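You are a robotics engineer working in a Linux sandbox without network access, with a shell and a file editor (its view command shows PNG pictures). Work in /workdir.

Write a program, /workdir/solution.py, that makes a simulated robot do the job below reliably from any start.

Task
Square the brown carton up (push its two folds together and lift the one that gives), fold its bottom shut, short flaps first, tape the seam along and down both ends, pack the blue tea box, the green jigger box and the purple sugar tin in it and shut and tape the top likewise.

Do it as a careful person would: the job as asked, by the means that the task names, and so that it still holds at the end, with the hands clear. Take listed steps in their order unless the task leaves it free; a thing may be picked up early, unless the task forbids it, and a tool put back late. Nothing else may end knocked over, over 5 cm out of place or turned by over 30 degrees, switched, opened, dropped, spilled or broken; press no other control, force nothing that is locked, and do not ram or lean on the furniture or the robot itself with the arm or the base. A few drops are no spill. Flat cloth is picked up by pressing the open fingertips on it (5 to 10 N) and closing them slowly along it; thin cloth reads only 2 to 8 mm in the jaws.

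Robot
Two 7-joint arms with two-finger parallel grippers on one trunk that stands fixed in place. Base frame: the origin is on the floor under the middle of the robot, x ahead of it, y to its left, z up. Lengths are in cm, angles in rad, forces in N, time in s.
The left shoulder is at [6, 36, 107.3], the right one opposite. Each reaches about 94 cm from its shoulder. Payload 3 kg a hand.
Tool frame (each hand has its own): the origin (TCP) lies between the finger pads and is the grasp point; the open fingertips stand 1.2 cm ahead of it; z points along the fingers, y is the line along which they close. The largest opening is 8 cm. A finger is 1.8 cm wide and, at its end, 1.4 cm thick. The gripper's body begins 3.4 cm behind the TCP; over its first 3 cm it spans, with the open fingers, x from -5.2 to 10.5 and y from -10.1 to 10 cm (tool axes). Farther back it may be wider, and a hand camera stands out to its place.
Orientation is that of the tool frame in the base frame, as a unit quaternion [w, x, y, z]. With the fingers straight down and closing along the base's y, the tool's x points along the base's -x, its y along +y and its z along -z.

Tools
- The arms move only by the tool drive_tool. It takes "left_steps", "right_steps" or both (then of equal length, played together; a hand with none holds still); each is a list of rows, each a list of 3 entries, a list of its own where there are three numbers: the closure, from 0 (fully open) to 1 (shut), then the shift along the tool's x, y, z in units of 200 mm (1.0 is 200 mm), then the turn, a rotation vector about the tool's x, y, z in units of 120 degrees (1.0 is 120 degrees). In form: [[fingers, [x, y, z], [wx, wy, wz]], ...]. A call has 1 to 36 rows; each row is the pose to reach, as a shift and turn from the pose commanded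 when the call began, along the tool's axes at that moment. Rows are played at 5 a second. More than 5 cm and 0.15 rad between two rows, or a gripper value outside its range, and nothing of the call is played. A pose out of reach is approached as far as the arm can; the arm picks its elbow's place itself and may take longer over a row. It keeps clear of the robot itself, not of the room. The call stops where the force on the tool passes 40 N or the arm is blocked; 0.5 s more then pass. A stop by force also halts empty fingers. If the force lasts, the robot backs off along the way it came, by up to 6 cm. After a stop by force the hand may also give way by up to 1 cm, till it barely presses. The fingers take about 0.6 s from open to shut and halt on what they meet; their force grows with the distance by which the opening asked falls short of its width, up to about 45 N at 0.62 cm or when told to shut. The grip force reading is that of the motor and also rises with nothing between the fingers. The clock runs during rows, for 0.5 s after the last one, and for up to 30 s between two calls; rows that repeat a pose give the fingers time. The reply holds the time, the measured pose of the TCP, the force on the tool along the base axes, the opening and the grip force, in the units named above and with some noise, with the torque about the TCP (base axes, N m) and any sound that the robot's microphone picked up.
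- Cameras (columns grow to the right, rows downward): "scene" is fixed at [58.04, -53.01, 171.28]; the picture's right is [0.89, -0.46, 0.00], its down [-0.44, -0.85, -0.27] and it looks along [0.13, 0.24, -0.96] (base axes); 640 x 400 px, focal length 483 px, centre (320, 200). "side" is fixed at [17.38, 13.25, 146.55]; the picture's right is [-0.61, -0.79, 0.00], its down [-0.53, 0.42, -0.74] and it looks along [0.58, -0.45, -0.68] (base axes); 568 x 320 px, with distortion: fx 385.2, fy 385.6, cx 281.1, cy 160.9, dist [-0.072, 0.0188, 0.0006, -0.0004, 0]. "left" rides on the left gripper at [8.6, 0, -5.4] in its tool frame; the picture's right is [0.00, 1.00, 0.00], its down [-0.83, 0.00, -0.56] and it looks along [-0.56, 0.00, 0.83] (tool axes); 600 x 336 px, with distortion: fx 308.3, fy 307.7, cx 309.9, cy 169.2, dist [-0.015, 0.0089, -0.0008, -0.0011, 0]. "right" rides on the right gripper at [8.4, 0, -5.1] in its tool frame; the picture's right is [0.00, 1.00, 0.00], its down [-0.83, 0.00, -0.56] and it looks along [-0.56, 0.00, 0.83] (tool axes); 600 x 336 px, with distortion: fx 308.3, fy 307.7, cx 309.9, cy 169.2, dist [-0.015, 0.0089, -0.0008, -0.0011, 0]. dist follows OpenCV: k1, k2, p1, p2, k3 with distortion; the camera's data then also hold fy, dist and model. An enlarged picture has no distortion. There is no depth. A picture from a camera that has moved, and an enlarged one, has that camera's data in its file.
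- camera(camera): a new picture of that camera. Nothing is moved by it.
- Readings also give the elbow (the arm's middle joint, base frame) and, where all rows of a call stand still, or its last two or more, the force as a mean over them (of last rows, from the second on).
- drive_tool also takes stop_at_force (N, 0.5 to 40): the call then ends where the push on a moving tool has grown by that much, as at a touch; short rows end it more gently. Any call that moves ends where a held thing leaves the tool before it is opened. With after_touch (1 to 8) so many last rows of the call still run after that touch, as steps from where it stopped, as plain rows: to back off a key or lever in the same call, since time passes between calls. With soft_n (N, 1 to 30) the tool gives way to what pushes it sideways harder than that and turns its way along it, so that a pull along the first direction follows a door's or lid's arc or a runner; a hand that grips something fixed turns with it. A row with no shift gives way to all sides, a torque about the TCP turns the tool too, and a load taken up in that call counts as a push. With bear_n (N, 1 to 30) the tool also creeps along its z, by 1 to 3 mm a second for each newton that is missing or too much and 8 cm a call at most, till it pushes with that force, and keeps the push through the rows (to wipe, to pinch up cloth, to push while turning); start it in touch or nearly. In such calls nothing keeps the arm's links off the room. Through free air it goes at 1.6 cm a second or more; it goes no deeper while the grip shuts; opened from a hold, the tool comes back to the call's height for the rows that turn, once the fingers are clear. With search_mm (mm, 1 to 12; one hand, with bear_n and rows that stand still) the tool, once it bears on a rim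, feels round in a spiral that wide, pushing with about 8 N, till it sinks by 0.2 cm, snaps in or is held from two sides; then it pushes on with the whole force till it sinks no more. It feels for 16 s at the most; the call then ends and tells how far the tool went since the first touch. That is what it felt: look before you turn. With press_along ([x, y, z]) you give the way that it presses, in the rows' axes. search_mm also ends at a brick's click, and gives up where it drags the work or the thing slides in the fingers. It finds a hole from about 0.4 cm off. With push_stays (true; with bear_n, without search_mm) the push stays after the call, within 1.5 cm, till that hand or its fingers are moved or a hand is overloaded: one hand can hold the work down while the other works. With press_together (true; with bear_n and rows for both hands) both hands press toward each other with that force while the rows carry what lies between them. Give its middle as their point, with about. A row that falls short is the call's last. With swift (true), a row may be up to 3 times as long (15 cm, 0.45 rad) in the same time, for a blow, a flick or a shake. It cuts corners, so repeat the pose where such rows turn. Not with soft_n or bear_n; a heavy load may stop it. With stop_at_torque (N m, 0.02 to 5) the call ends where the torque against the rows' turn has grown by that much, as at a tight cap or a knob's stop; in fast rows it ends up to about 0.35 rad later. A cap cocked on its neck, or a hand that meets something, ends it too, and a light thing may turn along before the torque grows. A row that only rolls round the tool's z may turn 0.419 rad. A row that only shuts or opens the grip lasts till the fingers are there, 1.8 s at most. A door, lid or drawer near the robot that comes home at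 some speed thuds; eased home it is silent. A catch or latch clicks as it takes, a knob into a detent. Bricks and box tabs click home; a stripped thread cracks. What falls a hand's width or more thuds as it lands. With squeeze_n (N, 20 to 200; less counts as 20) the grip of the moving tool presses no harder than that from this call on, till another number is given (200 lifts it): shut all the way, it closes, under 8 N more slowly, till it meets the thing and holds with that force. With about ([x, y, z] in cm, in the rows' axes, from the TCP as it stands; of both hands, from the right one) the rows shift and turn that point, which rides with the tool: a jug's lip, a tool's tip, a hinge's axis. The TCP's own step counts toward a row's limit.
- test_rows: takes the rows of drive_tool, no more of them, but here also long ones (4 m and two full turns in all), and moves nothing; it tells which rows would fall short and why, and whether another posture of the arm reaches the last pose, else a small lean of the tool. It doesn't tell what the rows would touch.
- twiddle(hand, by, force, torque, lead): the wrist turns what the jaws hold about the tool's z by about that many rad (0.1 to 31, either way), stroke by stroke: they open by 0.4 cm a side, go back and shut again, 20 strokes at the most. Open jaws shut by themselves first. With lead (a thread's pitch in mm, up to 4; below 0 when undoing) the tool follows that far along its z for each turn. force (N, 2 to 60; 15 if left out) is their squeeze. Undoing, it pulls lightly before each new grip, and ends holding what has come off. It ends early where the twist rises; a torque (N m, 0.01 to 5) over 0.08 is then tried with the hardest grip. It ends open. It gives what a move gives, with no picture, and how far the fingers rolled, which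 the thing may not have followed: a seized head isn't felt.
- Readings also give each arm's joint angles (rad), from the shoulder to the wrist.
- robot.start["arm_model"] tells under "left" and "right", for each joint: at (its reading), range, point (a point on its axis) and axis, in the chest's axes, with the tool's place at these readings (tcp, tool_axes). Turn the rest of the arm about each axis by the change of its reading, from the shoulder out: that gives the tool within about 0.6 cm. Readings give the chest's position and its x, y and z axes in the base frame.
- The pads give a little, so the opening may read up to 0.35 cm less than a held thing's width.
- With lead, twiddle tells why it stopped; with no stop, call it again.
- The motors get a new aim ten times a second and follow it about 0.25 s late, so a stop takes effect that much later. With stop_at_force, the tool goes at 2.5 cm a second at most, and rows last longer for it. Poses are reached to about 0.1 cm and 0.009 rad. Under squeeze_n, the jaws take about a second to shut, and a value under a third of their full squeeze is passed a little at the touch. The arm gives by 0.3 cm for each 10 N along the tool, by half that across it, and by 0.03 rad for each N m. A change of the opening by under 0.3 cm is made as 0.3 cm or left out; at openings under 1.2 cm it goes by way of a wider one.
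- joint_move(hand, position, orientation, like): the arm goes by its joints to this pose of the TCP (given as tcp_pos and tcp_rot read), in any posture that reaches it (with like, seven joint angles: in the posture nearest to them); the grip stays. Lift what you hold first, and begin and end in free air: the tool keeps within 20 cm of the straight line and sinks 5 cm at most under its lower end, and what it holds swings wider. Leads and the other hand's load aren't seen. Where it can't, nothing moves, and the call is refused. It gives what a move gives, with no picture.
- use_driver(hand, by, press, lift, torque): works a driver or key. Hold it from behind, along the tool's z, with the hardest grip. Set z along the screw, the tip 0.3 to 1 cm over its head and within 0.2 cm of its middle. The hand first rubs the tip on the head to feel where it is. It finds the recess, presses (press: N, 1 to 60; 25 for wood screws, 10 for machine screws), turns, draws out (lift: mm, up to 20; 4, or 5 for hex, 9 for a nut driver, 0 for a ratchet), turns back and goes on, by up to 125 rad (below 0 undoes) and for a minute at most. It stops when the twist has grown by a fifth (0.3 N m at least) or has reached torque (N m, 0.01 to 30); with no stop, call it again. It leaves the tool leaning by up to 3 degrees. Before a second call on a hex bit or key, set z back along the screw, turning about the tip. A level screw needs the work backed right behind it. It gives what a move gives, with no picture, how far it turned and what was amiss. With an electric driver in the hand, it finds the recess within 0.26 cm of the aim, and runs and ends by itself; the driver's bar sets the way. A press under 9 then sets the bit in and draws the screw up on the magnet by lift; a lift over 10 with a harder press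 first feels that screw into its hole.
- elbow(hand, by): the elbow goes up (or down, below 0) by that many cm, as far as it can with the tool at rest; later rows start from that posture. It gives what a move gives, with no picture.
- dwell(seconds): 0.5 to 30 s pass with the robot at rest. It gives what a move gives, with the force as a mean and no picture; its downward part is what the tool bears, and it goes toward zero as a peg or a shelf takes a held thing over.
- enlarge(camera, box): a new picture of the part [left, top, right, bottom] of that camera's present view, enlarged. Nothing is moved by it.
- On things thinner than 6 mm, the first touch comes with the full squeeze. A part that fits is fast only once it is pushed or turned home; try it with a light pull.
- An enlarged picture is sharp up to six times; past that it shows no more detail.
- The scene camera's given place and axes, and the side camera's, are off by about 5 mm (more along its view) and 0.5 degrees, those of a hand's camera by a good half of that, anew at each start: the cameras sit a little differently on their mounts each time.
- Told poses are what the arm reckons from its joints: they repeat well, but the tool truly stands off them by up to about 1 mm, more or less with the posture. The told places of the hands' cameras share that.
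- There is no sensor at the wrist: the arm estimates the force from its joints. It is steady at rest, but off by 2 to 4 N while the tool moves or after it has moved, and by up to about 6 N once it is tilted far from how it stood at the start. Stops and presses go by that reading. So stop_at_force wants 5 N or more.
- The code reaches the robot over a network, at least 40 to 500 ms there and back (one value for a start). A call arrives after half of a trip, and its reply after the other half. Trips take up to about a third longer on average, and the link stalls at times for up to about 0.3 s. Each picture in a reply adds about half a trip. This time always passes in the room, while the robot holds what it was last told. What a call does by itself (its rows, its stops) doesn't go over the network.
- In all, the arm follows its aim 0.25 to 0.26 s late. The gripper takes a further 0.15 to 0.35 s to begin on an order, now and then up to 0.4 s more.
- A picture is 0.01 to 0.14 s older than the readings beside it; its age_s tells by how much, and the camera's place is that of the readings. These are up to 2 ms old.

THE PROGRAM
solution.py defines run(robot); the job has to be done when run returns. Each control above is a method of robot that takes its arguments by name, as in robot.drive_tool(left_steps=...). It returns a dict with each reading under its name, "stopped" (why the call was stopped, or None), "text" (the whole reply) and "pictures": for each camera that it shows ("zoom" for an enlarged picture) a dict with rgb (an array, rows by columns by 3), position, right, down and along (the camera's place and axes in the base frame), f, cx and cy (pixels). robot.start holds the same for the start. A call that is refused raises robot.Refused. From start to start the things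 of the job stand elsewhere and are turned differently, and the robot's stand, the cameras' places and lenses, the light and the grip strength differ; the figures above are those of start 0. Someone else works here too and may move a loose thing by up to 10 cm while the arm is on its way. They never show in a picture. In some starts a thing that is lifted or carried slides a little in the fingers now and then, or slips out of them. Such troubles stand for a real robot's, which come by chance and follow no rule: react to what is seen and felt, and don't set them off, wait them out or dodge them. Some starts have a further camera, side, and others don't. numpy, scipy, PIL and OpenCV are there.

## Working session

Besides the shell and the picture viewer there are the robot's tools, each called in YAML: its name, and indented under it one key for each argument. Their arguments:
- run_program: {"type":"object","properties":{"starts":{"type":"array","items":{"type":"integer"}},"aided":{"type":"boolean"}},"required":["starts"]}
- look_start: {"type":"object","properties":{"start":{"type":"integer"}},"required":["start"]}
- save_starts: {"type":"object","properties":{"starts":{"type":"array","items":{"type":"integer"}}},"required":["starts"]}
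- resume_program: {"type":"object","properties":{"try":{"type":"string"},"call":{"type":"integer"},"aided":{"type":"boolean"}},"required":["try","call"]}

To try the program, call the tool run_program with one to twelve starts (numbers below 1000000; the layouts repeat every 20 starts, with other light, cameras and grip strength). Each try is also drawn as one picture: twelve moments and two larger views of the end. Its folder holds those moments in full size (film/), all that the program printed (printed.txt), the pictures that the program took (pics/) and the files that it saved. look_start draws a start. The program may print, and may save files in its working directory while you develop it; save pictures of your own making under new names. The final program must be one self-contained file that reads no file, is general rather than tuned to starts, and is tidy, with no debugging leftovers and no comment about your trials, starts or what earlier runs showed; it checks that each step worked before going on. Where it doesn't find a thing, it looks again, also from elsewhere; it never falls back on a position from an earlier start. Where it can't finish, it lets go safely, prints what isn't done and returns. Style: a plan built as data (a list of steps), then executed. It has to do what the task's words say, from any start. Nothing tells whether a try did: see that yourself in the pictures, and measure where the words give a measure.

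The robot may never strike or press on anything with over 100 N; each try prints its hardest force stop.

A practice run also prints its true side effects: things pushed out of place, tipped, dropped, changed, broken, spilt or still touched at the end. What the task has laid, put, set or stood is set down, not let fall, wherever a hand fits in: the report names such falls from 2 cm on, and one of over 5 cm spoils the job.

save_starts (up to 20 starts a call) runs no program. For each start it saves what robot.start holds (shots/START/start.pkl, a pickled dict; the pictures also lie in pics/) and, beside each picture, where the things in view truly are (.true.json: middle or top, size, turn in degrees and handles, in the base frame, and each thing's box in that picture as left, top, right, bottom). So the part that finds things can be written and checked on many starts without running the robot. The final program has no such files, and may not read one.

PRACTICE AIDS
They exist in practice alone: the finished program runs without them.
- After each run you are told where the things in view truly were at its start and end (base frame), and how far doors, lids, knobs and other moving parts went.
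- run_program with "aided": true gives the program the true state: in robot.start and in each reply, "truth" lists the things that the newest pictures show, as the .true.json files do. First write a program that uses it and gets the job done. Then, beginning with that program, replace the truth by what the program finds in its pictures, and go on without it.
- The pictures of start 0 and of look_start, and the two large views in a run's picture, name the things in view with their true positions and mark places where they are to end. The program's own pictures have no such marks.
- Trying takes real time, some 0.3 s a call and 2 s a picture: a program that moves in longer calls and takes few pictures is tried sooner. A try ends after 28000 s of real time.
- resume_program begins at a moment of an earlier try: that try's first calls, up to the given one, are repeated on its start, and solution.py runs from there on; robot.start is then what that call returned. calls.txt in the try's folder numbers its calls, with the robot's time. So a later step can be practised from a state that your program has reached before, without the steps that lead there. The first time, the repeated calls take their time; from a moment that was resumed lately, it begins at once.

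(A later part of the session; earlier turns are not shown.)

```bash
cd /workdir && sed -n 700,970p prog/d_job.py; cat prog/e_run.py
```

```text
    def gun_grasp(self, gun):
        """From above, leaning a little where the reach demands it, be it there or at the gun's own place."""
        for self.gun_tilt in (0, -4, -8, -12):
            poses = [self.gun_pose(GUN_MIDDLE, g.middle, g.axes) for g in (gun, self.gun_home)]
            if all(self.rig.arm['right'].spare(*pose) > 1 for pose in poses):
                break
        return poses[0]

    def roller(self, x, z, lean, y=0):
        """The right hand's pose with the roller at x along the seam and z over the shut flaps, the handle leaning ahead."""
        carton = self.carton
        axes = rot(carton.ey, -lean) @ np.column_stack([-Z, carton.ex, -carton.ey])
        return self.gun_pose(GUN_ROLLER, carton.at(x, y, self.top + z), axes)

    def gun_way(self, gun):
        """The way of the held gun from the table to upright. Its nose stays down till the handle is steep:
        lifted level, it would twist in the fingers."""
        start, end = gun.place.shifted(*GUN_NOSE[:2]), Place(max(67, self.bench.edge + 6), -54, -75)
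        stations = [(start.toward(end, k), 68 * max(0, k - 0.25) / 0.75, 0.15) for k in np.linspace(0, 1, 21)]
        stations += [(end.shifted(turn=-10), 80, 5), (Place(end.c[0], -42, -110), 90, 8)]
        return [self.gun_pose(GUN_NOSE, nose.at(z=height), rot(Z, nose.yaw) @ rot(Y, pitch)) for nose, pitch, height in stations]

    def holds_gun(self):
        return self.held is None and self.rig.closure['right'] == 1 and self.rig.width('right') > 1.5

    def check_gun(self):
        need(self.holds_gun(), 'the tape gun is not in the fingers')

    def close_in_on_gun(self, pose, closure):
        """Brings the right hand over the pose that goes with the gun's place, and gives that pose."""
        side = self.gun.side

        def approach(gun):
            need(gun.side == side, 'the tape gun has turned over')
            self.hover('right', *pose(gun), closure, 6, 27)
        self.gun = self.close_in(approach, self.gun, 1.2, 7, 'tape gun', self.sight.gun)
        return pose(self.gun)

    def grip_handle(self, pose, squeeze):
        rig = self.rig
        p, R = self.close_in_on_gun(pose, 0.3)
        with rig.retracing():
            rig.go('right', p + Z * 4.5, R)
            rig.descend('right', p, 'tape gun')
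            rig.jaws('right', 1, 6, squeeze_n=squeeze)
            need(abs(rig.width('right') - HANDLE_WIDTH) < 0.5, 'the handle is not between the fingers')

    def topple_gun(self):
        """Pushes over a gun that stands on edge, with the hand clear of a raised handle.
        It tumbles some way, so it is sent toward the table's free middle, if possible onto its side plate."""
        rig, middle = self.rig, vec((self.bench.edge + 95) / 2, -53, TABLE)
        side = min((1, -1), key=lambda s: np.linalg.norm(self.gun.at(GUN_ROLL) + s * 14 * self.gun.axes[:, 2] - middle) + 2 * s)

        def beside_roll(gun):
            p = gun.at(GUN_ROLL) - side * gun.axes[:, 2] * 6.5 + gun.place.ex * (-1.5 if gun.pitch > 0 else 1.5) + Z * (2.5 + TIP)
            return rig.within_reach('right', p, upright(rig.arm['right'].nearest_yaw(p, gun.place.yaw)))
        p, _ = self.close_in_on_gun(beside_roll, 1)
        over = side * self.gun.axes[:, 2]
        rig.descend('right', p, 'tape gun')
        rig.play({'right': [(p + over * 2.5,), (p + over * 6 + Z,), (p + over * 9 + Z,)]}, step=0.35)

    def pull_gun(self):
        """Draws a gun that lies too far off, or too near the carton, toward a free spot under the fingertips.
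        The farther it lies, the more the hand leans and the nearer to the roll's edge it presses."""
        rig, arm = self.rig, self.rig.arm['right']

        def on_roll(gun):
            top = vec(*gun.at(GUN_ROLL)[:2], gun.at(GUN_TAPE)[:, 2].max())
            out = unit((top - arm.shoulder) * (1, 1, 0))
            poses = [(top + Z * TIP - self.carton.ey * 1.5, upright(self.carton.yaw - 90))]
            for lean, inset in ((12, 0), (12, 2.5), (24, 2.5), (24, 4.2), (32, 4.2), (40, 4.2), (48, 4.4)):
                R = upright(bearing(out), lean)
                poses.append((top - out * inset * (not gun.on_edge) - R @ vec(-TIP_HALF, 0, TIP), R))
            poses = [pose for pose in poses if arm.spare(*pose) > 0.5]
            need(poses, 'the tape gun lies out of reach')
            return poses[0]
        p, R = self.close_in_on_gun(on_roll, 0.7)
        way = (vec(70, -50, 0) - self.gun.at(GUN_GRASP)) * (1, 1, 0)
        way[0] = max(way[0], self.bench.edge + 7.5 - self.gun.at(np.array([GUN_ROLL, GUN_GRASP]))[:, 0].min())
        rig.go('right', p + Z * 2.5, R)
        rig.drag('right', p, unit(way) * min(np.linalg.norm(way), 22), 10)

    def swing_gun(self):
        """Lifts the gun by the end of its handle, where it swivels in a light grip, and lays it on its side plate."""
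        rig, goal = self.rig, Gun(Place(max(72, self.bench.edge + 10), -56, -60))
        turn, flip = 180 * (cosd(self.gun.place.yaw - 200) < 0), self.gun.side == PLATE_UP
        self.grip_handle(lambda gun: rig.within_reach('right', *by_butt(gun, turn)), 20)
        rig.play({'right': [rig.within_reach('right', *by_butt(self.gun, turn, pitch)) for pitch in range(5, 71, 5)]}, step=2)
        rig.shift('right', Z * 5)
        turn += 180 * flip
        rig.travel({'right': by_butt(goal, turn, 70, 5)})
        rig.go('right', *by_butt(goal, turn, 70, 5, 52 * flip))
        free = rig.forces()
        for pitches in np.array_split(np.arange(70, -1, -2), 6):
            rig.play({'right': [by_butt(goal, turn, a, 0, flip * np.interp(a, (15, 60), (0, 52))) for a in pitches]}, step=1.0)
            need(rig.push('right', -Z, free) < 20, 'the tape gun does not swivel')
        rig.jaws('right', 0.3)

    def find_gun(self):
        """Looks for the gun, and sees to it that it lies on its side plate with the handle to hand."""
        rig, sight, arm = self.rig, self.sight, self.rig.arm['right']
        for _ in range(9):
            rig.rise(['right'], 30)
            rig.travel({'right': (sight.GUN_LOOKOUT, upright(180))}, 0.2)
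            gun = self.gun = sight.search('tape gun', sight.gun, self.gun)
            self.gun_home = self.gun_home or gun
            handy = gun.side == PLATE_DOWN and -105 < wrap(gun.place.yaw) < 60
            if handy:
                reach = arm.spare(*self.gun_grasp(gun))
            else:
                reach = min(arm.spare(*by_butt(gun)) + 3, arm.spare(*by_butt(gun, pitch=70, lift=5)))
            if clearance(gun.at(np.array([GUN_ROLL, GUN_BUTT])), self.blocks(None)) < 8 or gun.at(GUN_ROLL)[0] > 84 and not handy:
                self.pull_gun()
            elif gun.on_edge:
                self.topple_gun()
            elif reach < 0.5:
                self.pull_gun()
            elif not handy:
                self.swing_gun()
            else:
                return
        raise Trouble('the tape gun does not come to lie on its side plate')

    def take_gun(self):
        if not self.holds_gun():
            self.gun_slid = 0
            self.find_gun()
            self.grip_handle(self.gun_grasp, 200)
            self.gun_seat = self.sight.handle_depth()
            self.rig.play({'right': self.gun_way(self.gun)}, step=2.5)
            self.check_gun()

    def allow_for_slide(self):
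        """Measures how far the gun has slid toward the fingertips, so that the hand's poses make up for it."""
        slid = self.sight.handle_depth() - self.gun_seat
        self.gun_slid = slid if 0.3 < slid < 4 else 0

    def lay_gun_down(self):
        rig = self.rig
        self.allow_for_slide()
        way = self.gun_way(self.gun_home)[::-1]
        rig.play({'right': [rig.above('right', *way[0], rig.aim['right'][0][2] - TABLE), *way[:2]]}, step=2.5)
        rig.play({'right': way[2:4]}, step=0.7)
        rig.play({'right': way[4:]}, step=2.0)
        rig.jaws('right', 0.3)
        rig.rest()

    def put_gun_back(self):
        """Sees that the gun lies in its place, and puts it there if it does not."""
        for _ in range(3):
            self.gun = self.sight.search('tape gun', self.sight.gun, self.gun_home)
            if self.gun.near(self.gun_home, 3.5, 20):
                return
            self.take_gun()
            self.lay_gun_down()
        raise Trouble('the tape gun is not in its place')

    def hold_down(self, x, y, R):
        """Presses the long flaps shut with the left hand, which also keeps the carton from sliding.
        The fingers close as they sink, so that each keeps to its spot on a flap."""
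        rig = self.rig

        def pose(angle, gap=0.0):
            opening = 2 * (FLAPS['long'][0] - 5.0 * sind(angle))
            return self.carton.at(x, y, self.top + TIP + 5.0 * cosd(angle) + gap), R, max(0, 1 - opening / 8)
        rig.rise(['left'], self.top + 10)
        rig.travel({'left': pose(33, 4.5)[:2]}, 0)
        rig.go('left', *pose(33, 2.5))
        free = rig.forces()
        rig.play({'left': [pose(angle) for angle in range(33, 86, 4)]}, step=0.7)
        rig.go('left', *pose(90, -0.5), step=0.2)
        rig.bear(['left'], -Z, free, 16)

    def roll(self, stations, step=0.5):
        self.rig.play({'right': [self.roller(*station) for station in stations]}, step=step)
        self.check_gun()

    def lay_tape(self):
        """Runs the tape up the far end, along the seam and down the near end, and cuts it.
        The arm gives, so the roller is aimed a little into the walls."""
        rig = self.rig

        def near_end():
            return rot(self.carton.ey, -12) @ upright(self.carton.yaw + 180)

        def approach():
            rig.rise(['left'], self.top + 10)
            rig.travel({'left': (self.carton.at(-7, 0, self.top + 10), near_end())}, 0.2)
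        for _ in range(3):
            self.close_in_on_carton(approach)
            self.hold_down(-7, 0, near_end())
            self.carton = self.sight.carton(self.sight.look(), self.form._replace(long=SHUT), self.carton) or self.carton
            shut = rig.pose('left')[0][2] < TABLE + self.top + TIP + 0.5
            if shut:
                break
        need(shut, 'the long flaps do not shut')
        carton = self.carton
        self.roll([(14, -4.3, 5, -13), (13.5, -4.3, 5)], 3)
        self.allow_for_slide()
        rig.sounds.clear()
        self.roll([(13, -4.3, 5), (9.8, -4.3, 5), (9.8, -4.3, 5), (9.9, -0.6, 5), (10.8, 0.5, 5), (10.5, 1.6, 5), (9.7, 2.6, 5), (8.3, 2.6, 5)])
        free = rig.forces()
        self.roll([(8.3, 1.3, 5)], 0.25)
        z = 1.3 - rig.bear(['right'], -Z, free, 9, give=0.045, limit=1.5)['right']
        self.roll([(6, z, 5)])
        need(rig.heard('rip'), 'the tape did not take on the carton')
        rig.shift('left', Z * 5)
        rig.shift('left', Z * 3 + carton.ey * 20)
        self.roll([(0, z - 0.1, 25), (-8, z - 0.3, 45)], 0.6)
        self.hold_down(-1.5, 5, rot(carton.ex, -25) @ upright(carton.yaw - 90))
        self.roll([(-10, z, 50), (-12.2, z, 55), (-12.2, z - 2, 55), (-9.4, z - 2.4, 55), (-9.4, z - 6.2, 55)], 0.4)
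        self.roll([(-13, z - 6.2, 55), (-21, z - 6.2, 35)], 0.6)
        need(rig.heard('snap'), 'the tape is not cut')
        self.form = self.form._replace(long=SHUT)
        self.roll([(-18, -3, 20, -11), (-4, -3, 5, -19)], 4)
        rig.shift('left', Z * 6)
        rig.shift('left', Z * 5 + carton.ey * 20)

    def tape_seam(self):
        sight = self.sight
        if self.form.long != SHUT or not sight.taped(sight.look(), self.carton, self.top):
            self.take_gun()
            self.lay_tape()
            self.lay_gun_down()
        self.carton = sight.search('carton', sight.carton, self.form, self.carton)
        sight.search('tape on the seam', sight.taped, self.carton, self.top)

    def clear_hands(self):
        self.rig.rest()

    def let_go(self):
        """Puts down what is held and takes the hands away."""
        rig = self.rig
        if self.held:
            self.set_down()
        if self.holds_gun():
            rig.rise(['left'], self.top + 10)
            rig.rest(['left'])
            rig.shift('right', Z * 2 + unit((rig.aim['right'][0] - self.carton.c) * (1, 1, 0)) * 2)
            rig.rise(['right'], self.top + 26)
            self.lay_gun_down()
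        rig.rest()


PLAN = [
    ('find the carton and the things', Job.survey),
    ('set the things aside', Job.make_room),
    ('square the carton up', Job.square_up),
    ('stand the carton bottom up', Job.stand_up),
    ('fold the bottom\'s short flaps', Job.fold_bottom_short_flaps),
    ('turn the bottom\'s seam ahead', Job.turn_carton),
    ('fold the bottom\'s long flaps', Job.fold_bottom_long_flaps),
    ('tape the bottom', Job.tape_seam),
    ('put the tape gun back', Job.put_gun_back),
    ('bring the carton within easy reach', Job.move_carton, 'packing'),
    ('turn the carton over', Job.turn_over),
    ('bend the top\'s long flaps out', Job.splay_flaps, 'long', 135),
    ('bend the top\'s short flaps out', Job.splay_flaps, 'short', 110),
    ('pack the blue tea box', Job.pack, BLUE, 0.6),
    ('pack the green jigger box', Job.pack, GREEN, 0),
    ('pack the purple sugar tin', Job.pack, TIN, -5.75),
    ('fold the top\'s short flaps', Job.fold_top_short_flaps),
    ('fold the top\'s long flaps', Job.fold_top_long_flaps),
    ('move the carton well onto the table', Job.move_carton, 'taping'),
    ('tape the top', Job.tape_seam),
    ('put the tape gun back again', Job.put_gun_back),
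    ('clear the hands', Job.clear_hands),
]


def attempt(job, words, action, *arguments):
    """Tries a step a few times, letting go and standing back after each failure."""
    for _ in range(4):
        try:
            action(job, *arguments)
            return True
        except job.failures as trouble:
            print('%s: %s' % (words, trouble))
        try:
            job.let_go()
        except job.failures as trouble:
            print('letting go: %s' % trouble)
    return False


def run(robot):
    job = Job(robot)
    for number, step in enumerate(PLAN):
        if not attempt(job, *step):
            print('Not done: %s.' % '; '.join(words for words, *_ in PLAN[number:]))
            return
    print('The carton is packed and taped shut.')
```

```bash
cd /workdir && cat prog/c_sight.py
```

```text
# ---------------------------------------------------------------- shapes, each a list of convex solids

def block(place, xs, ys, zs):
    return np.array([place.at(*corner) for corner in itertools.product(xs, ys, zs)])


def drum(place, x, y, radius, zs):
    return np.array([place.at(x + radius * cosd(a), y + radius * sind(a), z) for a in range(0, 360, 20) for z in zs])


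def item_shape(name, place):
    length, width, height = SIZES[name]
    if name == TIN:
        return [drum(place, 0, 0, width / 2 - 0.2, (0, height))]
    return [block(place, (-length / 2, length / 2), (-width / 2, width / 2), (0, height))]


ORIGIN = Place(0, 0, 0)
GUN_HANDLE = block(ORIGIN, (-14.8, -2.4), (-2.65, -0.8), (1.3, 4.25)) - ORIGIN.c
GUN_HUB = drum(ORIGIN, *GUN_ROLL[:2], 3.45, (5.1,)) - ORIGIN.c
GUN_TAPE = drum(ORIGIN, *GUN_ROLL[:2], 5.2, (0.6, 5.1)) - ORIGIN.c
GUN_PLATE = np.array([(-4, 1.9, 0), (6, 1.9, 0), (14.2, -5.6, 0), (-3.8, -3.3, 0)])

# The ways in which the tape gun can lie: rolled about its handle, its nose raised, its middle this high.
# On its back it rests on the round of its roll, at any pitch.
PLATE_DOWN, PLATE_UP, ON_BACK, ON_ROLLER = 0, 180, -90, 90
LIES = [(PLATE_DOWN, 0, 2.8), (PLATE_UP, 0, 2.7), (ON_ROLLER, 6.5, 4.6)]
LIES += [(ON_BACK, pitch, 5.35 - 3.75 * sind(pitch) + 0.9 * cosd(pitch)) for pitch in (21.5, 0, -17, -33, -48.5)]


class Gun:
    """The tape gun on the table."""

    def __init__(self, place, lie=LIES[0]):
        self.place, self.lie = place, lie
        self.side, self.pitch, height = lie
        self.middle, self.on_edge = place.at(z=height), self.side in (ON_BACK, ON_ROLLER)
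        self.axes = rot(Z, place.yaw) @ rot(Y, -self.pitch) @ rot(X, self.side)

    def at(self, points):
        return self.middle + (points - GUN_MIDDLE) @ self.axes.T

    def shifted(self, *move):
        return Gun(self.place.shifted(*move), self.lie)

    def near(self, other, cm, degrees):
        return self.side == other.side and self.place.near(other.place, cm, degrees)

    def parts(self, eye):
        """The handle, the hub's face and the roll as seen from there, and the side plate if it hides them."""
        behind = (eye - self.middle) @ self.axes[:, 2] < -GUN_MIDDLE[2]
        parts = (GUN_HANDLE, GUN_HUB * (1, 1, 0.1), GUN_TAPE, GUN_PLATE) if behind else (GUN_HANDLE, GUN_HUB, GUN_TAPE)
        return [self.at(part) for part in parts]


class Lying(collections.namedtuple('Lying', 'opened')):
    """The carton on a long wall, its other walls opened by this angle."""

    def shape(self, place):
        x, z = SHORT_PANEL * cosd(self.opened), SHORT_PANEL * sind(self.opened)
        ends = LONG_PANEL / 2 + 0.25
        return [np.array([place.at(side * ends + up * x, y, 0.1 + up * (z + 0.4))
                          for side in (-1, 1) for up in (0, 1) for y in (-11.6, 11.6)])]


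class Standing(collections.namedtuple('Standing', 'top short long')):
    """The carton on end: its height, and the angles of its upper flaps, two of each kind."""

    def with_flap(self, pair, which, angle):
        angles = list(getattr(self, pair))
        angles[which] = angle
        return self._replace(**{pair: tuple(angles)})

    def shape(self, place):
        xs, ys, foot = (-LONG_PANEL / 2, LONG_PANEL / 2), (-SHORT_PANEL / 2, SHORT_PANEL / 2), self.top - TOP_UP
        solids = [block(place, xs, ys, (0,))] if foot == 0 else []
        for inset, zs in [(0, (foot, self.top - 0.4))] + ([(0.4, (0, foot))] if foot else []):
            solids += [block(place, (side * HALF_LENGTH,), (ys[0] + inset, ys[1] - inset), zs) for side in (-1, 1)]
            solids += [block(place, (xs[0] + inset, xs[1] - inset), (side * HALF_WIDTH,), zs) for side in (-1, 1)]
        for pair, half in (('short', ys[1] - 0.4), ('long', xs[1] - 0.4)):
            flaps = Flaps(place, self.top, pair)
            for side, angle in zip((-1, 1), getattr(self, pair)):
                hinge, along, _ = flaps.axes(side, angle)
                solids.append(np.array([hinge + along * r + np.cross(flaps.across, Z) * s
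                                        for r in (0, FLAP_LENGTH) for s in (-half, half)]))
        return solids


FLAT, TUBE = Lying(2), Lying(90)


def robot_shape(rig, camera):
    """Generous hulls of what may stand between this camera and the table."""
    ball = np.array([unit(d) for d in itertools.product((-1, 0, 1), repeat=3) if any(d)])
    solids = []
    for hand in HANDS:
        p, R = rig.pose(hand)
        half = rig.width(hand) / 2
        parts = [[(x, side * (half + out), z) for x in (-1.3, 1.3) for out, z in ((-0.3, 1.5), (1.8, 1.5), (-0.3, -1.2), (1, -3.4), (4.5, -3.4))]
                 for side in (-1, 1)]
        if hand != camera:
            parts += [list(itertools.product((-4.5, 4.5), (-11.5, 11.5), (-11.5, -2.8))),
                      list(itertools.product((-7.5, 11.5), (-3.2, 3.2), (-10, -2.8)))]
            joints = rig.arm[hand].forward(rig.joints(hand))[2]
            chain = [(joints[1], 10), (joints[3], 11), (joints[5], 12), (p - R[:, 2] * 24, 7.5), (p - R[:, 2] * 14, 7)]
            solids += [np.vstack([a + ball * ra, b + ball * rb]) for (a, ra), (b, rb) in zip(chain, chain[1:])]
        solids += [p + np.array(part) @ R.T for part in parts]
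    return solids


# ---------------------------------------------------------------- seeing

# Colours as directions from white in the plane of log(red / green) and log(blue / green):
# from and to which angle, and how far from white.
BROWN, TEAL, ORANGE = 'brown', 'teal', 'orange'
HUES = {BLUE: (84, 135, 0.22, 9), TIN: (42, 82, 0.25, 9), GREEN: (189, 245, 0.13, 9), TEAL: (155, 191, 0.22, 9),
        BROWN: (285, 320, 0.2, 0.62), ORANGE: (278, 312, 0.62, 9)}


class Picture:
    """One picture, freed of lens distortion and colour cast, with the part that the robot hides.
    A camera's white is taken from its first view of the table."""

    def __init__(self, data, covers, white):
        self.position = np.array(data['position'], float)
        self.axes = np.array([data['right'], data['down'], data['along']], float)
        self.focal, self.centre = vec(data['f'], data.get('fy', data['f'])), vec(data['cx'], data['cy']) - 0.5
        rgb = np.asarray(data['rgb'], np.float32)
        if data.get('dist') is not None:
            lens = np.array([[self.focal[0], 0, self.centre[0]], [0, self.focal[1], self.centre[1]], [0, 0, 1]])
            rgb = cv2.undistort(rgb, lens, np.asarray(data['dist'], float))
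        self.size = rgb.shape[:2]
        self.free = ~self.draw(covers)
        rgb = cv2.GaussianBlur(rgb, (0, 0), 1.0)
        logs = np.log(rgb + 6)
        self.light, tint = logs[..., 1], logs[..., ::2] - logs[..., 1:2]
        self.bright, self.white = np.percentile(self.light, 90), white
        if white is None:
            pale = self.free & self.on_table() & (self.light > self.bright - 0.6)
            pale &= (np.abs(tint).max(axis=2) < 0.22) & (rgb.max(axis=2) < 248)
            self.white = np.median(tint[pale], axis=0) if pale.mean() > 0.03 else None
        tint = (tint - (0 if self.white is None else self.white)) * (rgb.min(axis=2, keepdims=True) < 235)
        self.hue, self.chroma = np.degrees(np.arctan2(tint[..., 1], tint[..., 0])) % 360, np.linalg.norm(tint, axis=2)

    def project(self, points):
        seen = (points - self.position) @ self.axes.T
        return seen[..., :2] / np.maximum(seen[..., 2:], 1e-3) * self.focal + self.centre

    def draw(self, solids):
        """Which pixels these solids cover."""
        mask = np.zeros(self.size, np.uint8)
        for points in solids:
            depth = (points - self.position) @ self.axes[2] - 1.0
            ahead = depth > 0
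            if not ahead.all():
                share = depth[ahead, None] / (depth[ahead, None] - depth[~ahead])
                cuts = points[ahead, None] + share[..., None] * (points[~ahead] - points[ahead, None])
                points = np.vstack([points[ahead], cuts.reshape(-1, 3)])
            if len(points) > 2:
                cv2.fillConvexPoly(mask, cv2.convexHull(np.round(self.project(points) * 16).astype(np.int32)), 1, shift=4)
        return mask.view(bool)

    def on_table(self, edge=50):
        return self.draw([block(ORIGIN, (edge + 0.7, 93), (-80, 19), (0,))])

    def grey(self):
        """The white table, in light or shade, and the wall."""
        return self.free & (self.chroma < 0.14) & (self.light > self.bright - 1.4)

    def colour(self, name):
        first, last, low, high = HUES[name]
        return self.free & (self.hue > first) & (self.hue < last) & (self.chroma > low) & (self.chroma < high)

    def sample(self, image, points):
        """The image's values at a grid of points; 0 outside the picture."""
        where = np.clip(self.project(points), -9, 9999).astype(np.float32)
        return cv2.remap(image.astype(np.float32), where, None, cv2.INTER_LINEAR)


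def ground(xs, ys, height):
    return np.stack(np.meshgrid(xs, ys, [TABLE + height], indexing='ij'), axis=-1)[:, :, 0]


class Evidence:
    """For each pixel of some pictures, whether it speaks for a thing (1), against it (-1) or says nothing (0)."""

    def __init__(self, pictures, votes, near=None):
        """Given the thing's place, each pixel counts by the area that it shows there."""
        self.pictures = pictures
        self.votes = [cv2.GaussianBlur(votes(picture).astype(np.float32), (0, 0), 1.0) for picture in pictures]
        self.weights = [(np.linalg.norm(near.at(z=8) - picture.position) / picture.focal[0] * 5) ** 2 if near else 1.0
                        for picture in pictures]

    def score(self, solids):
        return sum(weight * float(votes[picture.draw(solids)].sum())
                   for picture, votes, weight in zip(self.pictures, self.votes, self.weights))

    def agreement(self, solids):
        """How well the shape fits, from -1 to 1."""
        counts = [np.abs(votes[picture.draw(solids)]).sum() for picture, votes in zip(self.pictures, self.votes)]
        return self.score(solids) / max(1, np.dot(counts, self.weights))

    def told(self, solids):
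        """The largest share of the shape that any one picture tells about."""
        return max(np.abs(votes[picture.draw(solids)]).sum()
                   / max(1, cv2.contourArea(cv2.convexHull(picture.project(np.vstack(solids)).astype(np.float32))))
                   for picture, votes in zip(self.pictures, self.votes))

    def fit(self, shape, starts, step=1.0, turn=4.0):
        """The place near the best of the starts at which the shape fits best."""
        best, place = max(((self.score(shape(start)), start) for start in starts), key=lambda pair: pair[0])
        while step > 0.04:
            moves = [(step, 0, 0), (-step, 0, 0), (0, step, 0), (0, -step, 0)]
            moves += [(0, y * step / 2, s * turn) for s in (-1, 1) for y in (0, -1, 1)] if turn else []
            score, moved = max(((self.score(shape(p)), p) for p in (place.shifted(*move) for move in moves)), key=lambda pair: pair[0])
            if score > best:
                best, place = score, moved
            else:
                step, turn = step / 2, turn / 2
        return place

    def patch(self, inner, outer, height):
        """The spot on the table with most of the colour within the inner radius and least out to the outer one."""
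        xs, ys = np.arange(44, 100, 0.5), np.arange(-85, 46, 0.5)
        seen = np.max([picture.sample(votes > 0.3, ground(xs, ys, height)) for picture, votes in zip(self.pictures, self.votes)], axis=0)
        radius = np.hypot(*np.mgrid[-2 * outer:2 * outer + 1, -2 * outer:2 * outer + 1]) / 2
        weights = np.where(radius < inner, 1 - 0.3 * radius / inner, -1.0 * (radius <= outer))
        fits = cv2.filter2D(seen, -1, weights, borderType=cv2.BORDER_CONSTANT)
        i, j = np.unravel_index((fits - 1e6 * (ys > 36)).argmax(), fits.shape)
        return xs[i], ys[j]


class GunEvidence(Evidence):
    """What speaks for the tape gun: teal where its handle and hub would show, and tape where its roll would."""

    def __init__(self, pictures):
        super().__init__(pictures, lambda picture: picture.colour(TEAL) * 2.0 - picture.free)
        self.tape = Evidence(pictures, lambda picture: (picture.colour(ORANGE) | picture.colour(BROWN)) * 2.0 - picture.free)

    def tally(self, gun):
        """For each picture the votes on the handle, the hub and the roll."""
        for picture, teal, tape in zip(self.pictures, self.votes, self.tape.votes):
            handle, hub, roll, *plate = gun.parts(picture.position)
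            shown = ~picture.draw(plate)
            handle, hub = picture.draw([handle]) & shown, picture.draw([hub]) & shown
            yield teal[handle], teal[hub], tape[picture.draw([roll]) & shown & ~hub & ~handle]

    def score(self, gun):
        return sum(float(handle.sum() + hub.sum() + 0.5 * roll.sum()) for handle, hub, roll in self.tally(gun))

    def agreement(self, gun):
        counts = sum(np.abs(handle).sum() + np.abs(hub).sum() + 0.5 * np.abs(roll).sum() for handle, hub, roll in self.tally(gun))
        return self.score(gun) / (counts + 100)

    def told(self, gun):
        return min(Evidence.told(self, [gun.at(part)]) for part in (GUN_HANDLE, GUN_TAPE))

    def refined(self, gun):
        return self.fit(lambda moved: moved, [gun])

    def best(self, lie, spot):
        """The best fit of a gun that lies this way, with one of its teal parts at the spot."""
        parts = Gun(ORIGIN, lie).at(np.array([GUN_ROLL, GUN_GRASP, GUN_BUTT, (GUN_GRASP + GUN_BUTT) / 2]))
        starts = [Gun(Place(*spot, yaw).shifted(-x, -y), lie) for yaw in range(-180, 180, 12) for x, y, _ in parts]
        return max(map(self.refined, sorted(starts, key=self.score)[-2:]), key=self.score)


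class Sight:
    """Finds the things. A finder takes pictures and gives a place, or None if they don't show the thing well enough."""

    GUN_LOOKOUT = vec(58, -60, 108)
    LOOKOUTS = (('left', vec(56, 8, 106)), ('right', vec(58, -30, 106)), ('right', GUN_LOOKOUT),
                ('left', vec(70, 5, 108)), ('left', vec(60, 25, 106)), ('right', vec(72, -35, 108)))

    def __init__(self, rig):
        self.rig = rig
        self.white = dict.fromkeys(('scene', 'side', *HANDS))
        self.edge, self.pictures = 50.0, []

    def look(self):
        """New pictures; a camera that turns out not to be there is forgotten."""
        self.pictures = []
        for camera in list(self.white):
            try:
                data = self.rig.robot.camera(camera=camera)['pictures'][camera]
            except self.rig.robot.Refused:
                del self.white[camera]
                continue
            self.pictures.append(Picture(data, robot_shape(self.rig, camera), self.white[camera]))
            self.white[camera] = self.pictures[-1].white
        return self.pictures

    def handle_depth(self):
        """How far out along the right hand's fingers the held handle sits, by how wide it looks from that hand."""
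        data = self.rig.robot.camera(camera='right')['pictures']['right']
        picture, (p, R) = Picture(data, [], self.white['right']), self.rig.pose('right')
        rows, middle = np.arange(20, 230), int(picture.centre[0])
        teal = ((picture.hue > 140) & (picture.hue < 205) & (picture.chroma > 0.15))[rows]
        widths = np.argmin(teal[:, middle:], axis=1) + np.argmin(teal[:, middle - 1::-1], axis=1)
        rays = picture.axes[2] + np.outer((rows - picture.centre[1]) / picture.focal[1], picture.axes[1])
        points = picture.position + rays * (picture.focal[0] * HANDLE_WIDTH / np.maximum(widths, 1))[:, None]
        return float(np.median((points - p) @ R[:, 2]))

    def search(self, what, finder, *arguments):
        """Looks with all cameras, then with the hands at rest, then from other places."""
        found = finder(self.look(), *arguments)
        for hand, p in ((None, None), *self.LOOKOUTS):
            if found is not None:
                return found
            self.rig.rest([h for h in HANDS if h != hand])
            if hand:
                self.rig.rise([hand], 27)
                self.rig.travel({hand: (p, upright(180))})
            found = finder(self.look(), *arguments)
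        need(found is not None, 'the %s is not to be seen' % what)
        return found

    def table_edge(self, pictures):
        """The x at which the white table begins."""
        xs, ys = np.arange(44, 70, 0.25), np.arange(-70, 18.0)
        points = ground(xs, ys, 0)
        free = sum(picture.sample(picture.free, points).sum(axis=1) for picture in pictures)
        white = sum(picture.sample(picture.grey() & (picture.light > picture.bright - 0.7), points).sum(axis=1) for picture in pictures)
        share = white / np.maximum(free, 1)
        rise = [share[i:i + 8].mean() - share[i - 8:i].mean() for i in range(8, len(xs) - 8)]
        return float(xs[8 + np.argmax(rise)]) if max(rise) > 0.25 else None

    def item(self, pictures, name, near=None):
        evidence = Evidence(pictures, lambda picture: picture.colour(name) * 1.5 - picture.free * 0.5)
        x, y = evidence.patch(6, 9, 3)
        starts = [Place(x + dx, y + dy, yaw) for yaw in range(0, 1 if name == TIN else 180, 15)
                  for dx in (-1.5, 0, 1.5) for dy in (-1.5, 0, 1.5)]
        place = evidence.fit(lambda p: item_shape(name, p), starts + ([near] if near else []), turn=0 if name == TIN else 8)
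        fits, told = evidence.agreement(item_shape(name, place)), evidence.told(item_shape(name, place))
        around = evidence.agreement([drum(place, 0, 0, SIZES[name][0], (0, 4))])
        DEBUG.append((name, fits, told, around))
        if fits < 0.4 or told < 0.35 or around > fits - 0.3:
            return None
        if near:
            return Place(*place.c[:2], near.yaw + (0 if name == TIN else wrap(place.yaw - near.yaw, 180)))
        return place

    def gun(self, pictures, near=None):
        """The tape gun, whichever way it lies."""
        evidence = GunEvidence(pictures)
        fits = [evidence.refined(near)] if near else []
        if not near or not fits[0].near(near, 2, 10) or evidence.agreement(fits[0]) < 0.75:
            spot = evidence.patch(4, 4, 4.5)
            fits = sorted(fits + [evidence.best(lie, spot) for lie in LIES], key=evidence.score)
        gun = fits[-1]
        rival = max([0] + [evidence.score(fit) for fit in fits if fit.side != gun.side])
        DEBUG.append(('gun', evidence.agreement(gun), evidence.told(gun), rival / (abs(evidence.score(gun)) + 1), gun.side, gun.pitch))
        expected = near and gun.near(near, 2, 10) and evidence.told(gun) > 0.2
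        plain = evidence.told(gun) > 0.7 and rival < 0.75 * evidence.score(gun)
        return gun if evidence.agreement(gun) > 0.35 and (expected or plain) else None

    def board(self, pictures, near=None):
        """Off the white table, brown may be the wooden floor, which is a little redder than the carton."""
        def votes(picture):
            counts = picture.on_table(self.edge) | (picture.hue < 309) & bool(near)
            return ((picture.colour(BROWN) | picture.colour(ORANGE)) & counts) * 1.0 - picture.grey()
        return Evidence(pictures, votes, near)

    def flat(self, pictures, near=None):
        """The flat carton. The slits between its upper flaps tell at which end the fold gives."""
        evidence = self.board(pictures)
        x, y = evidence.patch(14, 14, 0.5)
        starts = [Place(x + dx, y + dy, yaw) for yaw in range(-180, 0, 15) for dx in (-3, 0, 3) for dy in (-3, 0, 3)]
        starts += [near.shifted(SHORT_PANEL / 2)] if near else []
        middle = evidence.fit(lambda p: FLAT.shape(p.shifted(-SHORT_PANEL / 2)), starts, step=2)
        shape = FLAT.shape(middle.shifted(-SHORT_PANEL / 2))
        fits, told = evidence.agreement(shape), evidence.told(shape)
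        slits = self.slit(pictures, middle) - self.slit(pictures, middle.shifted(turn=180))
        DEBUG.append(('flat', fits, told, slits))
        if near and abs(near.ex @ middle.ex) > 0.7:
            slits = near.ex @ middle.ex
        if fits < 0.82 or told < 0.3 or abs(slits) < 0.1:
            return None
        return middle.shifted(turn=0 if slits > 0 else 180).shifted(-SHORT_PANEL / 2)

    def slit(self, pictures, middle):
        """How dark the slits are where they would be."""
        x, depths = (SHORT_PANEL - LONG_PANEL) / 2, [0.0]
        for picture, side in itertools.product(pictures, (-1, 1)):
            points = np.array([[middle.at(x + dx, side * y, 0.9) for y in np.arange(6, 10.5, 0.3)] for dx in np.arange(-2.4, 2.5, 0.15)])
            if picture.sample(picture.free, points).min() > 0.9:
                profile = np.median(picture.sample(picture.light, points), axis=1)
                depths.append(max(min(profile[i - 6], profile[i + 6]) - profile[i] for i in range(8, 25)))
        return max(depths)

    def carton(self, pictures, form, near):
        """The carton, which should have this form and stand about there.
        The hands place it more exactly than the cameras see it, so a small difference counts little."""
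        if form == FLAT:
            return self.flat(pictures, near)
        evidence = self.board(pictures, near)
        place = evidence.fit(form.shape, [near])
        if evidence.agreement(form.shape(place)) < 0.88 or not place.near(near, 1.5, 6):
            starts = [near.shifted(x, y, turn) for x in range(-9, 10, 3) for y in range(-9, 10, 3) for turn in (-24, 0, 24)]
            place = evidence.fit(form.shape, starts + [place], step=2, turn=8)
        if isinstance(form, Standing) and evidence.agreement(form.shape(place)) < 0.86:
            form, place = max((self.fit_flaps(evidence, form, start) for start in (near, place)),
                              key=lambda fit: evidence.score(fit[0].shape(fit[1])))
        fits, told = evidence.agreement(form.shape(place)), evidence.told(form.shape(place))
        DEBUG.append(('carton', fits, told))
        if fits < 0.8 or told < 0.15:
            return None
        worse = 1 - evidence.score(form.shape(near)) / evidence.score(form.shape(place))
        return near.toward(place, np.interp(worse, (0.02, 0.07), (0.2, 1)))

    @staticmethod
    def fit_flaps(evidence, form, place):
        """The form and place that fit best if the flaps are not where they should be."""
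        for _ in range(2):
            for pair, which in itertools.product(FLAPS, (0, 1)):
                forms = [form] + [form.with_flap(pair, which, angle) for angle in range(-80, 81, 20)]
                form = max(forms, key=lambda f: evidence.score(f.shape(place)))
            place = evidence.fit(form.shape, [place])
        return form, place

    def prefers(self, pictures, place, shape, other):
        """From -1 to 1, how much more the pictures speak for one shape of the carton than for another."""
        evidence = self.board(pictures, place)
        votes = [weight * votes * (picture.draw(shape) * 1.0 - picture.draw(other))
                 for picture, votes, weight in zip(pictures, evidence.votes, evidence.weights)]
        told = sum(np.abs(v).sum() for v in votes)
        result = sum(v.sum() for v in votes) / (told + 200)
        DEBUG.append(('prefers', result, told))
        return result

    def inside(self, pictures, name, carton):
        """How many square cm of the thing are seen through the carton's opening."""
        points = np.array([[carton.at(x, y, TOP_UP) for x in np.arange(-9, 9.1, 0.5)] for y in np.arange(-6, 6.1, 0.5)])
        result = max(picture.sample(picture.colour(name), points).sum() / 4 for picture in pictures)
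        DEBUG.append(('inside', result))
        return result

    def taped(self, pictures, carton, top):
        """True if a picture shows tape all along the seam, else None: it may be hidden or glare."""
        points = np.array([[carton.at(x, y, top) for y in np.arange(-1.5, 1.6, 0.5)] for x in np.arange(-8.5, 8.6, 0.5)])
        shares = [(picture.sample(picture.colour(ORANGE), points).mean(axis=1) > 0.5).mean() for picture in pictures]
        DEBUG.append(('taped', shares))
        return max(shares) > 0.85 or None


DEBUG = []
```

```bash
cd /workdir && cat prog/a_geom.py prog/b_rig.py
```

```text
"""Squares a flat carton up, shuts and tapes its bottom, packs three things and shuts and tapes its top."""
import collections
import contextlib
import itertools
import math

import cv2
import numpy as np
from scipy.optimize import least_squares
from scipy.spatial.transform import Rotation

# ---------------------------------------------------------------- geometry (cm, degrees, N)

X, Y, Z = np.eye(3)
TABLE = 74.0
HANDS = ('left', 'right')
SIDE = {'left': -1, 'right': 1}


def vec(*parts):
    return np.array(parts, float)


def unit(v):
    return np.asarray(v, float) / np.linalg.norm(v)


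def sind(angle):
    return math.sin(math.radians(angle))


def cosd(angle):
    return math.cos(math.radians(angle))


def wrap(angle, period=360):
    return (angle + period / 2) % period - period / 2


def heading(yaw):
    return vec(cosd(yaw), sind(yaw), 0)


def bearing(v):
    return math.degrees(math.atan2(v[1], v[0]))


def spin(rotvec):
    return cv2.Rodrigues(np.asarray(rotvec, float))[0]


def rotvec_of(R):
    return Rotation.from_matrix(R).as_rotvec()


def rot(axis, angle):
    return spin(unit(axis) * math.radians(angle))


def frame(z, x):
    """The tool's axes, fingers along z and the camera's side toward x."""
    z = unit(z)
    x = unit(x - z * (x @ z))
    return np.column_stack([x, np.cross(z, x), z])


def upright(yaw, pitch=0.0, roll=0.0):
    """Fingers down and the camera toward yaw; pitch swings the fingers toward the camera's side, roll across."""
    return frame(-Z, heading(yaw)) @ rot(Y, pitch) @ rot(X, roll)


def facing(side, across, slope, camera, roll=0.0):
    """One of two hands that point at each other along `across`, sloping down; camera 1 is above, -1 below."""
    up = rot(across, -roll) @ Z
    inward = -side * across
    return frame(inward * cosd(slope) - up * sind(slope), camera * (up * cosd(slope) + inward * sind(slope)))


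class Place:
    """A position and a turn on the table."""

    def __init__(self, x, y, yaw):
        self.c, self.yaw = vec(x, y, TABLE), yaw
        self.ex, self.ey = heading(yaw), heading(yaw + 90)

    def at(self, x=0.0, y=0.0, z=0.0):
        return self.c + x * self.ex + y * self.ey + z * Z

    def shifted(self, x=0.0, y=0.0, turn=0.0):
        return Place(*self.at(x, y)[:2], self.yaw + turn)

    def toward(self, other, share):
        return Place(*(self.c + (other.c - self.c) * share)[:2], self.yaw + wrap(other.yaw - self.yaw) * share)

    def distance(self, other):
        return float(np.linalg.norm(self.c - other.c))

    def near(self, other, cm, degrees, period=360):
        return self.distance(other) <= cm and abs(wrap(self.yaw - other.yaw, period)) <= degrees

    def __repr__(self):
        return '(%.2f, %.2f, %.1f deg)' % (self.c[0], self.c[1], self.yaw)


# The fingers: the tips stand ahead of the TCP, and have this half width and this thickness.
TIP, TIP_HALF, TIP_THICK = 1.24, 0.9, 1.4

# The carton: half its outer length and width, the board, and its shut end's height above the table.
HALF_LENGTH, HALF_WIDTH, BOARD = 9.85, 6.85, 0.35
LONG_PANEL, SHORT_PANEL = 19.0, 13.0
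BOTTOM_UP, TOP_UP = 16.88, 10.5
# Each pair of flaps: the hinges' distance from the middle and their depth under the shut end.
FLAPS, FLAP_LENGTH = {'short': (9.67, 0.58), 'long': (6.67, 0.18)}, 6.6

# The things to pack: length, width and height.
BLUE, GREEN, TIN = 'blue tea box', 'green jigger box', 'purple sugar tin'
SIZES = {BLUE: (9.5, 5.0, 4.2), GREEN: (9.0, 4.4, 4.2), TIN: (5.6, 5.6, 4.0)}

# The tape gun as it lies, x from the handle toward the roller: where it is held, the roller's axis, its lower tip.
GUN_MIDDLE, GUN_ROLL, GUN_BUTT = vec(0, 0, 2.8), vec(3.75, 0.9, 2.8), vec(-13.2, -1.75, 2.8)
GUN_GRASP, GUN_ROLLER, GUN_NOSE = vec(-4.2, -1.75, 2.9), vec(14.15, -4.9, 2.9), vec(15.5, -4.9, 0)
ROLLER_RADIUS, HANDLE_WIDTH = 1.35, 2.2


class Trouble(Exception):
    """A step did not go as it should."""


def need(condition, complaint):
    if not condition:
        raise Trouble(complaint)


# ---------------------------------------------------------------- the arms

class Arm:
    """The joint model of one arm."""

    def __init__(self, model, chest):
        self.zero = np.array(model['at'])
        self.low, self.high = np.array(model['range']).T
        self.points = np.array(model['point']) + chest
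        self.axes = np.array([unit(axis) for axis in model['axis']])
        self.tcp = np.array(model['tcp']) + chest
        self.R = Rotation.from_matrix(np.array(model['tool_axes']).T).as_matrix()
        self.shoulder = self.points[1]
        wrist = self.R.T @ (self.points[5] - self.tcp)
        self.wrist_back, self.wrist_aside = -wrist[2], math.hypot(*wrist[:2])

    def forward(self, q):
        R, t = np.eye(3), np.zeros(3)
        points, axes = np.empty((7, 3)), np.empty((7, 3))
        for i in range(7):
            points[i], axes[i] = R @ self.points[i] + t, R @ self.axes[i]
            R = R @ spin(self.axes[i] * (q[i] - self.zero[i]))
            t = points[i] - R @ self.points[i]
        return R @ self.tcp + t, R @ self.R, points, axes

    def solve(self, p, R, q, margin=0.1, free=(1, 1, 1, 1, 1, 1, 1)):
        """Joint angles near q that bring the tool to this pose, and by how much they miss it."""
        low, high = self.low + margin, self.high - margin
        for _ in range(30):
            now, turned, points, axes = self.forward(q)
            error = np.r_[(p - now) / 30, rotvec_of(R @ turned.T)]
            if np.linalg.norm(error) < 1e-3:
                break
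            J = np.vstack([np.cross(axes, now - points).T / 30, axes.T]) * free
            for _ in range(2):
                step = J.T @ np.linalg.solve(J @ J.T + 2e-3 * np.eye(6), error)
                J = J * ~(((q <= low) & (step < 0)) | ((q >= high) & (step > 0)))
            q = np.clip(q + step * min(1.0, 0.4 / (np.abs(step).max() + 1e-9)), low, high)
        return q, 30 * np.linalg.norm(error)

    def posture(self, p, R):
        """Joint angles for this pose with the elbow up, or None."""
        toward = bearing(p - R[:, 2] * self.wrist_back - self.shoulder) - bearing(self.tcp - self.shoulder)
        swing = self.zero[0] + self.zero[2] + self.axes[0][2] * math.radians(toward)
        for roll in (0.0, -2.6, 1.5):
            q, miss = self.solve(p, R, vec(swing, 0.6, 0, 1.6, 0, 1.1, roll), 0.15, (1, 1, 0, 1, 1, 1, 1))
            if miss < 0.2:
                return q
        return None

    def nearest_yaw(self, p, yaw):
        """The yaw nearest to this one that the wrist gives a hand whose fingers point down."""
        middle = bearing(p - self.shoulder) + 225
        return middle + np.clip(wrap(yaw - middle), -145, 145)

    def spare(self, p, R):
        """How much reach is left at this pose."""
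        d = R.T @ (self.shoulder - p)
        return 71.6 - math.hypot(d[2] + self.wrist_back, math.hypot(*d[:2]) - self.wrist_aside)


class Rig:
    """Both arms, moved through way points in the base frame."""

    REST = {'left': vec(46, 30, 106), 'right': vec(44, -46, 106)}

    def __init__(self, robot):
        self.robot, self.reply = robot, robot.start
        chest = np.array(robot.start['chest position'])
        self.arm = {h: Arm(robot.start['arm_model'][h], chest) for h in HANDS}
        self.aim = {h: self.pose(h) for h in HANDS}
        self.closure = {h: 1 - self.width(h) / 8 for h in HANDS}
        self.sounds, self.trail = [], []

    def pose(self, hand):
        w, x, y, z = self.reply[hand + '_tcp_rot']
        return np.array(self.reply[hand + '_tcp_pos'], float), Rotation.from_quat([x, y, z, w]).as_matrix()

    def force(self, hand):
        return np.array(self.reply[hand + '_force'], float)

    def torque(self, hand):
        return np.array(self.reply[hand + '_torque'], float)

    def width(self, hand):
        return self.reply[hand + '_width']

    def joints(self, hand):
        return np.array(self.reply[hand + '_joint angles'], float)

    def note(self, reply):
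        self.reply = reply
        if reply.get('heard'):
            self.sounds.append(str(reply['heard']))

    def heard(self, sound):
        return any(sound in s for s in self.sounds)

    def rows(self, paths, step, turn):
        """Cuts way points (position, axes, closure; None keeps the last) into rows that all hands play together."""
        last = {h: (*self.aim[h], self.closure[h]) for h in paths}
        rows = {h: [] for h in paths}
        for points in zip(*paths.values()):
            goal = {h: tuple(old if new is None else new for old, new in zip(last[h], (*point, None, None)))
                    for h, point in zip(paths, points)}
            moves = {h: (goal[h][0] - last[h][0], rotvec_of(last[h][1].T @ goal[h][1])) for h in paths}
            count = max(max(1, math.ceil(np.linalg.norm(d) / step), math.ceil(np.linalg.norm(w) / turn))
                        for d, w in moves.values())
            for h, (d, w) in moves.items():
                rows[h] += [(last[h][0] + d * k / count, last[h][1] @ spin(w * k / count), goal[h][2])
                            for k in range(1, count + 1)]
            last = goal
        return rows

    def play(self, paths, step=4.0, turn=0.13, **options):
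        """Plays the paths. False if a touch that was asked for ended them; any other stop is trouble."""
        rows = self.rows(paths, step, turn)
        for first in range(0, len(next(iter(rows.values()))), 36):
            part = {h: rows[h][first:first + 36] for h in rows}
            steps = {}
            for h in part:
                p0, R0 = self.aim[h]
                steps[h + '_steps'] = [[float(np.clip(closure, 0, 1)), (R0.T @ (p - p0) / 20).tolist(),
                                        (rotvec_of(R0.T @ R) / math.radians(120)).tolist()]
                                       for p, R, closure in part[h]]
            self.note(self.robot.drive_tool(**steps, **options))
            stopped, short = self.reply['stopped'], False
            self.extend_trail(part)
            for h in part:
                p, R, self.closure[h] = part[h][-1]
                now = self.pose(h)
                off = np.linalg.norm(now[0] - p) > 2.2 or np.linalg.norm(rotvec_of(now[1].T @ R)) > 0.12
                self.aim[h] = now if stopped or off else (p, R)
                short |= off
            if stopped:
                need('stop_at_force' in options, 'a move was stopped: %s' % stopped)
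                return False
            need(not short, 'an arm fell short of its aim')
        return True

    def extend_trail(self, rows):
        """Notes the rows of a call, as far as they were played."""
        now = {h: self.pose(h) for h in rows}
        misses = sum(np.array([np.linalg.norm(p - now[h][0]) + 5 * np.linalg.norm(R - now[h][1]) for p, R, _ in rows[h]])
                     for h in rows)
        still = {h: (*self.aim[h], self.closure[h]) for h in HANDS}
        played = len(misses) - int(np.argmin(misses[::-1]))
        self.trail += [{**still, **{h: rows[h][k] for h in rows}} for k in range(played)]

    @contextlib.contextmanager
    def retracing(self):
        """Should trouble come up, the hands go back the way they came."""
        self.trail = [{h: (*self.aim[h], self.closure[h]) for h in HANDS}]
        try:
            yield
        except Trouble:
            self.play({h: [poses[h] for poses in reversed(self.trail)] for h in HANDS})
            raise

    def go(self, hand, p=None, R=None, closure=None, **options):
        return self.play({hand: [(p, R, closure)]}, **options)

    def shift(self, hand, by, **options):
        return self.go(hand, self.aim[hand][0] + by, **options)

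    def descend(self, hand, p, what):
        """Goes down to grasp something, feeling for anything in the way."""
        self.go(hand, p, step=1.0, stop_at_force=9)
        need(np.linalg.norm(self.aim[hand][0] - p) < 0.7, 'the fingers met something on the way down to the %s' % what)

    def both(self, pose, stations, hands=HANDS, **options):
        """Plays pose(side, *station) on both hands, or on those named."""
        return self.play({h: [pose(SIDE[h], *np.atleast_1d(s)) for s in stations] for h in hands}, **options)

    def jaws(self, hand, closure, rows=3, **options):
        self.play({hand: [(None, None, closure)] * rows}, **options)

    def wait(self, seconds):
        self.note(self.robot.dwell(seconds=seconds))

    def route(self, hand, p, R, count=12):
        """A straight way to a pose, on which the wrist turns as its joints allow."""
        arm, start, q0 = self.arm[hand], self.aim[hand][0], self.joints(hand)
        q1 = arm.posture(p, R)
        need(q1 is not None, 'the %s arm does not reach there' % hand)
        return [(start + (p - start) * k, arm.forward(q0 + (q1 - q0) * k)[1])
                for k in np.linspace(0, 1, count + 1)[1:-1]] + [(p, R)]

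    def travel(self, goals, closure=None):
        """Takes each hand through free air to its pose, and raises an elbow that has strayed."""
        self.play({h: [(*pose, closure) for pose in self.route(h, *goals[h])] for h in goals})
        for h in goals:
            if abs(self.joints(h)[2]) > 0.3:
                self.note(self.robot.elbow(hand=h, by=20))

    def above(self, hand, p, R, height):
        """The pose lifted to this height above the table, drawn in where the reach runs out."""
        p = vec(p[0], p[1], max(p[2], TABLE + height))
        while self.arm[hand].spare(p, R) < 0.3 and p[0] > 50:
            p = p + unit((self.arm[hand].shoulder - p) * (1, 1, 0)) * 0.5
        return p, R

    def rise(self, hands, height):
        paths = {h: [self.above(h, *self.aim[h], height)] for h in hands if self.aim[h][0][2] < TABLE + height - 0.1}
        if paths:
            self.play(paths)

    def rest(self, hands=HANDS):
        """Takes the hands up and out of the way, fingers down."""
        hands = [h for h in hands if np.linalg.norm(self.aim[h][0] - self.REST[h]) > 0.5]
        if hands:
            self.rise(hands, 27)
            self.travel({h: (self.REST[h], upright(180)) for h in hands})

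    def within_reach(self, hand, p, R):
        """The pose, leaning away from the shoulder as little as the reach demands."""
        across = np.cross(p - self.arm[hand].shoulder, Z)
        for lean in range(0, 25, 3):
            leaning = rot(across, lean) @ R
            if self.arm[hand].spare(p, leaning) > 0.6:
                break
        return p, leaning

    def forces(self):
        return {h: self.force(h) for h in HANDS}

    def push(self, hand, direction, free):
        """How hard a hand pushes this way, against the readings taken before the touch."""
        return float((free[hand] - self.force(hand)) @ direction)

    def bear(self, hands, direction, free, wanted, give=0.04, limit=1.2):
        """Moves hands that are in touch, or nearly, till each pushes with about the wanted force; gives how far."""
        moved = dict.fromkeys(hands, 0.0)
        for _ in range(7):
            lack = {h: wanted - self.push(h, direction, free) for h in hands}
            lack = {h: n if n > 0.2 * wanted else min(0, n + max(6, 0.5 * wanted)) for h, n in lack.items()}
            by = {h: np.clip(moved[h] + np.clip(lack[h] * give, -0.4, 0.4), -limit, limit) - moved[h] for h in hands}
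            if all(abs(d) < 0.02 for d in by.values()):
                break
            self.play({h: [(self.aim[h][0] + direction * by[h],)] for h in hands}, step=0.2)
            moved = {h: moved[h] + by[h] for h in hands}
        need(all(self.push(h, direction, free) > 0.4 * wanted for h in hands), 'nothing is there to press on')
        return moved

    def drag(self, hand, p, by, force):
        """Presses the fingertips on what is expected at p, and draws it along."""
        free = self.forces()
        self.go(hand, p - Z * 1.5, step=0.25, stop_at_force=7)
        self.bear([hand], -Z, free, force)
        self.shift(hand, by, step=1.0)
```

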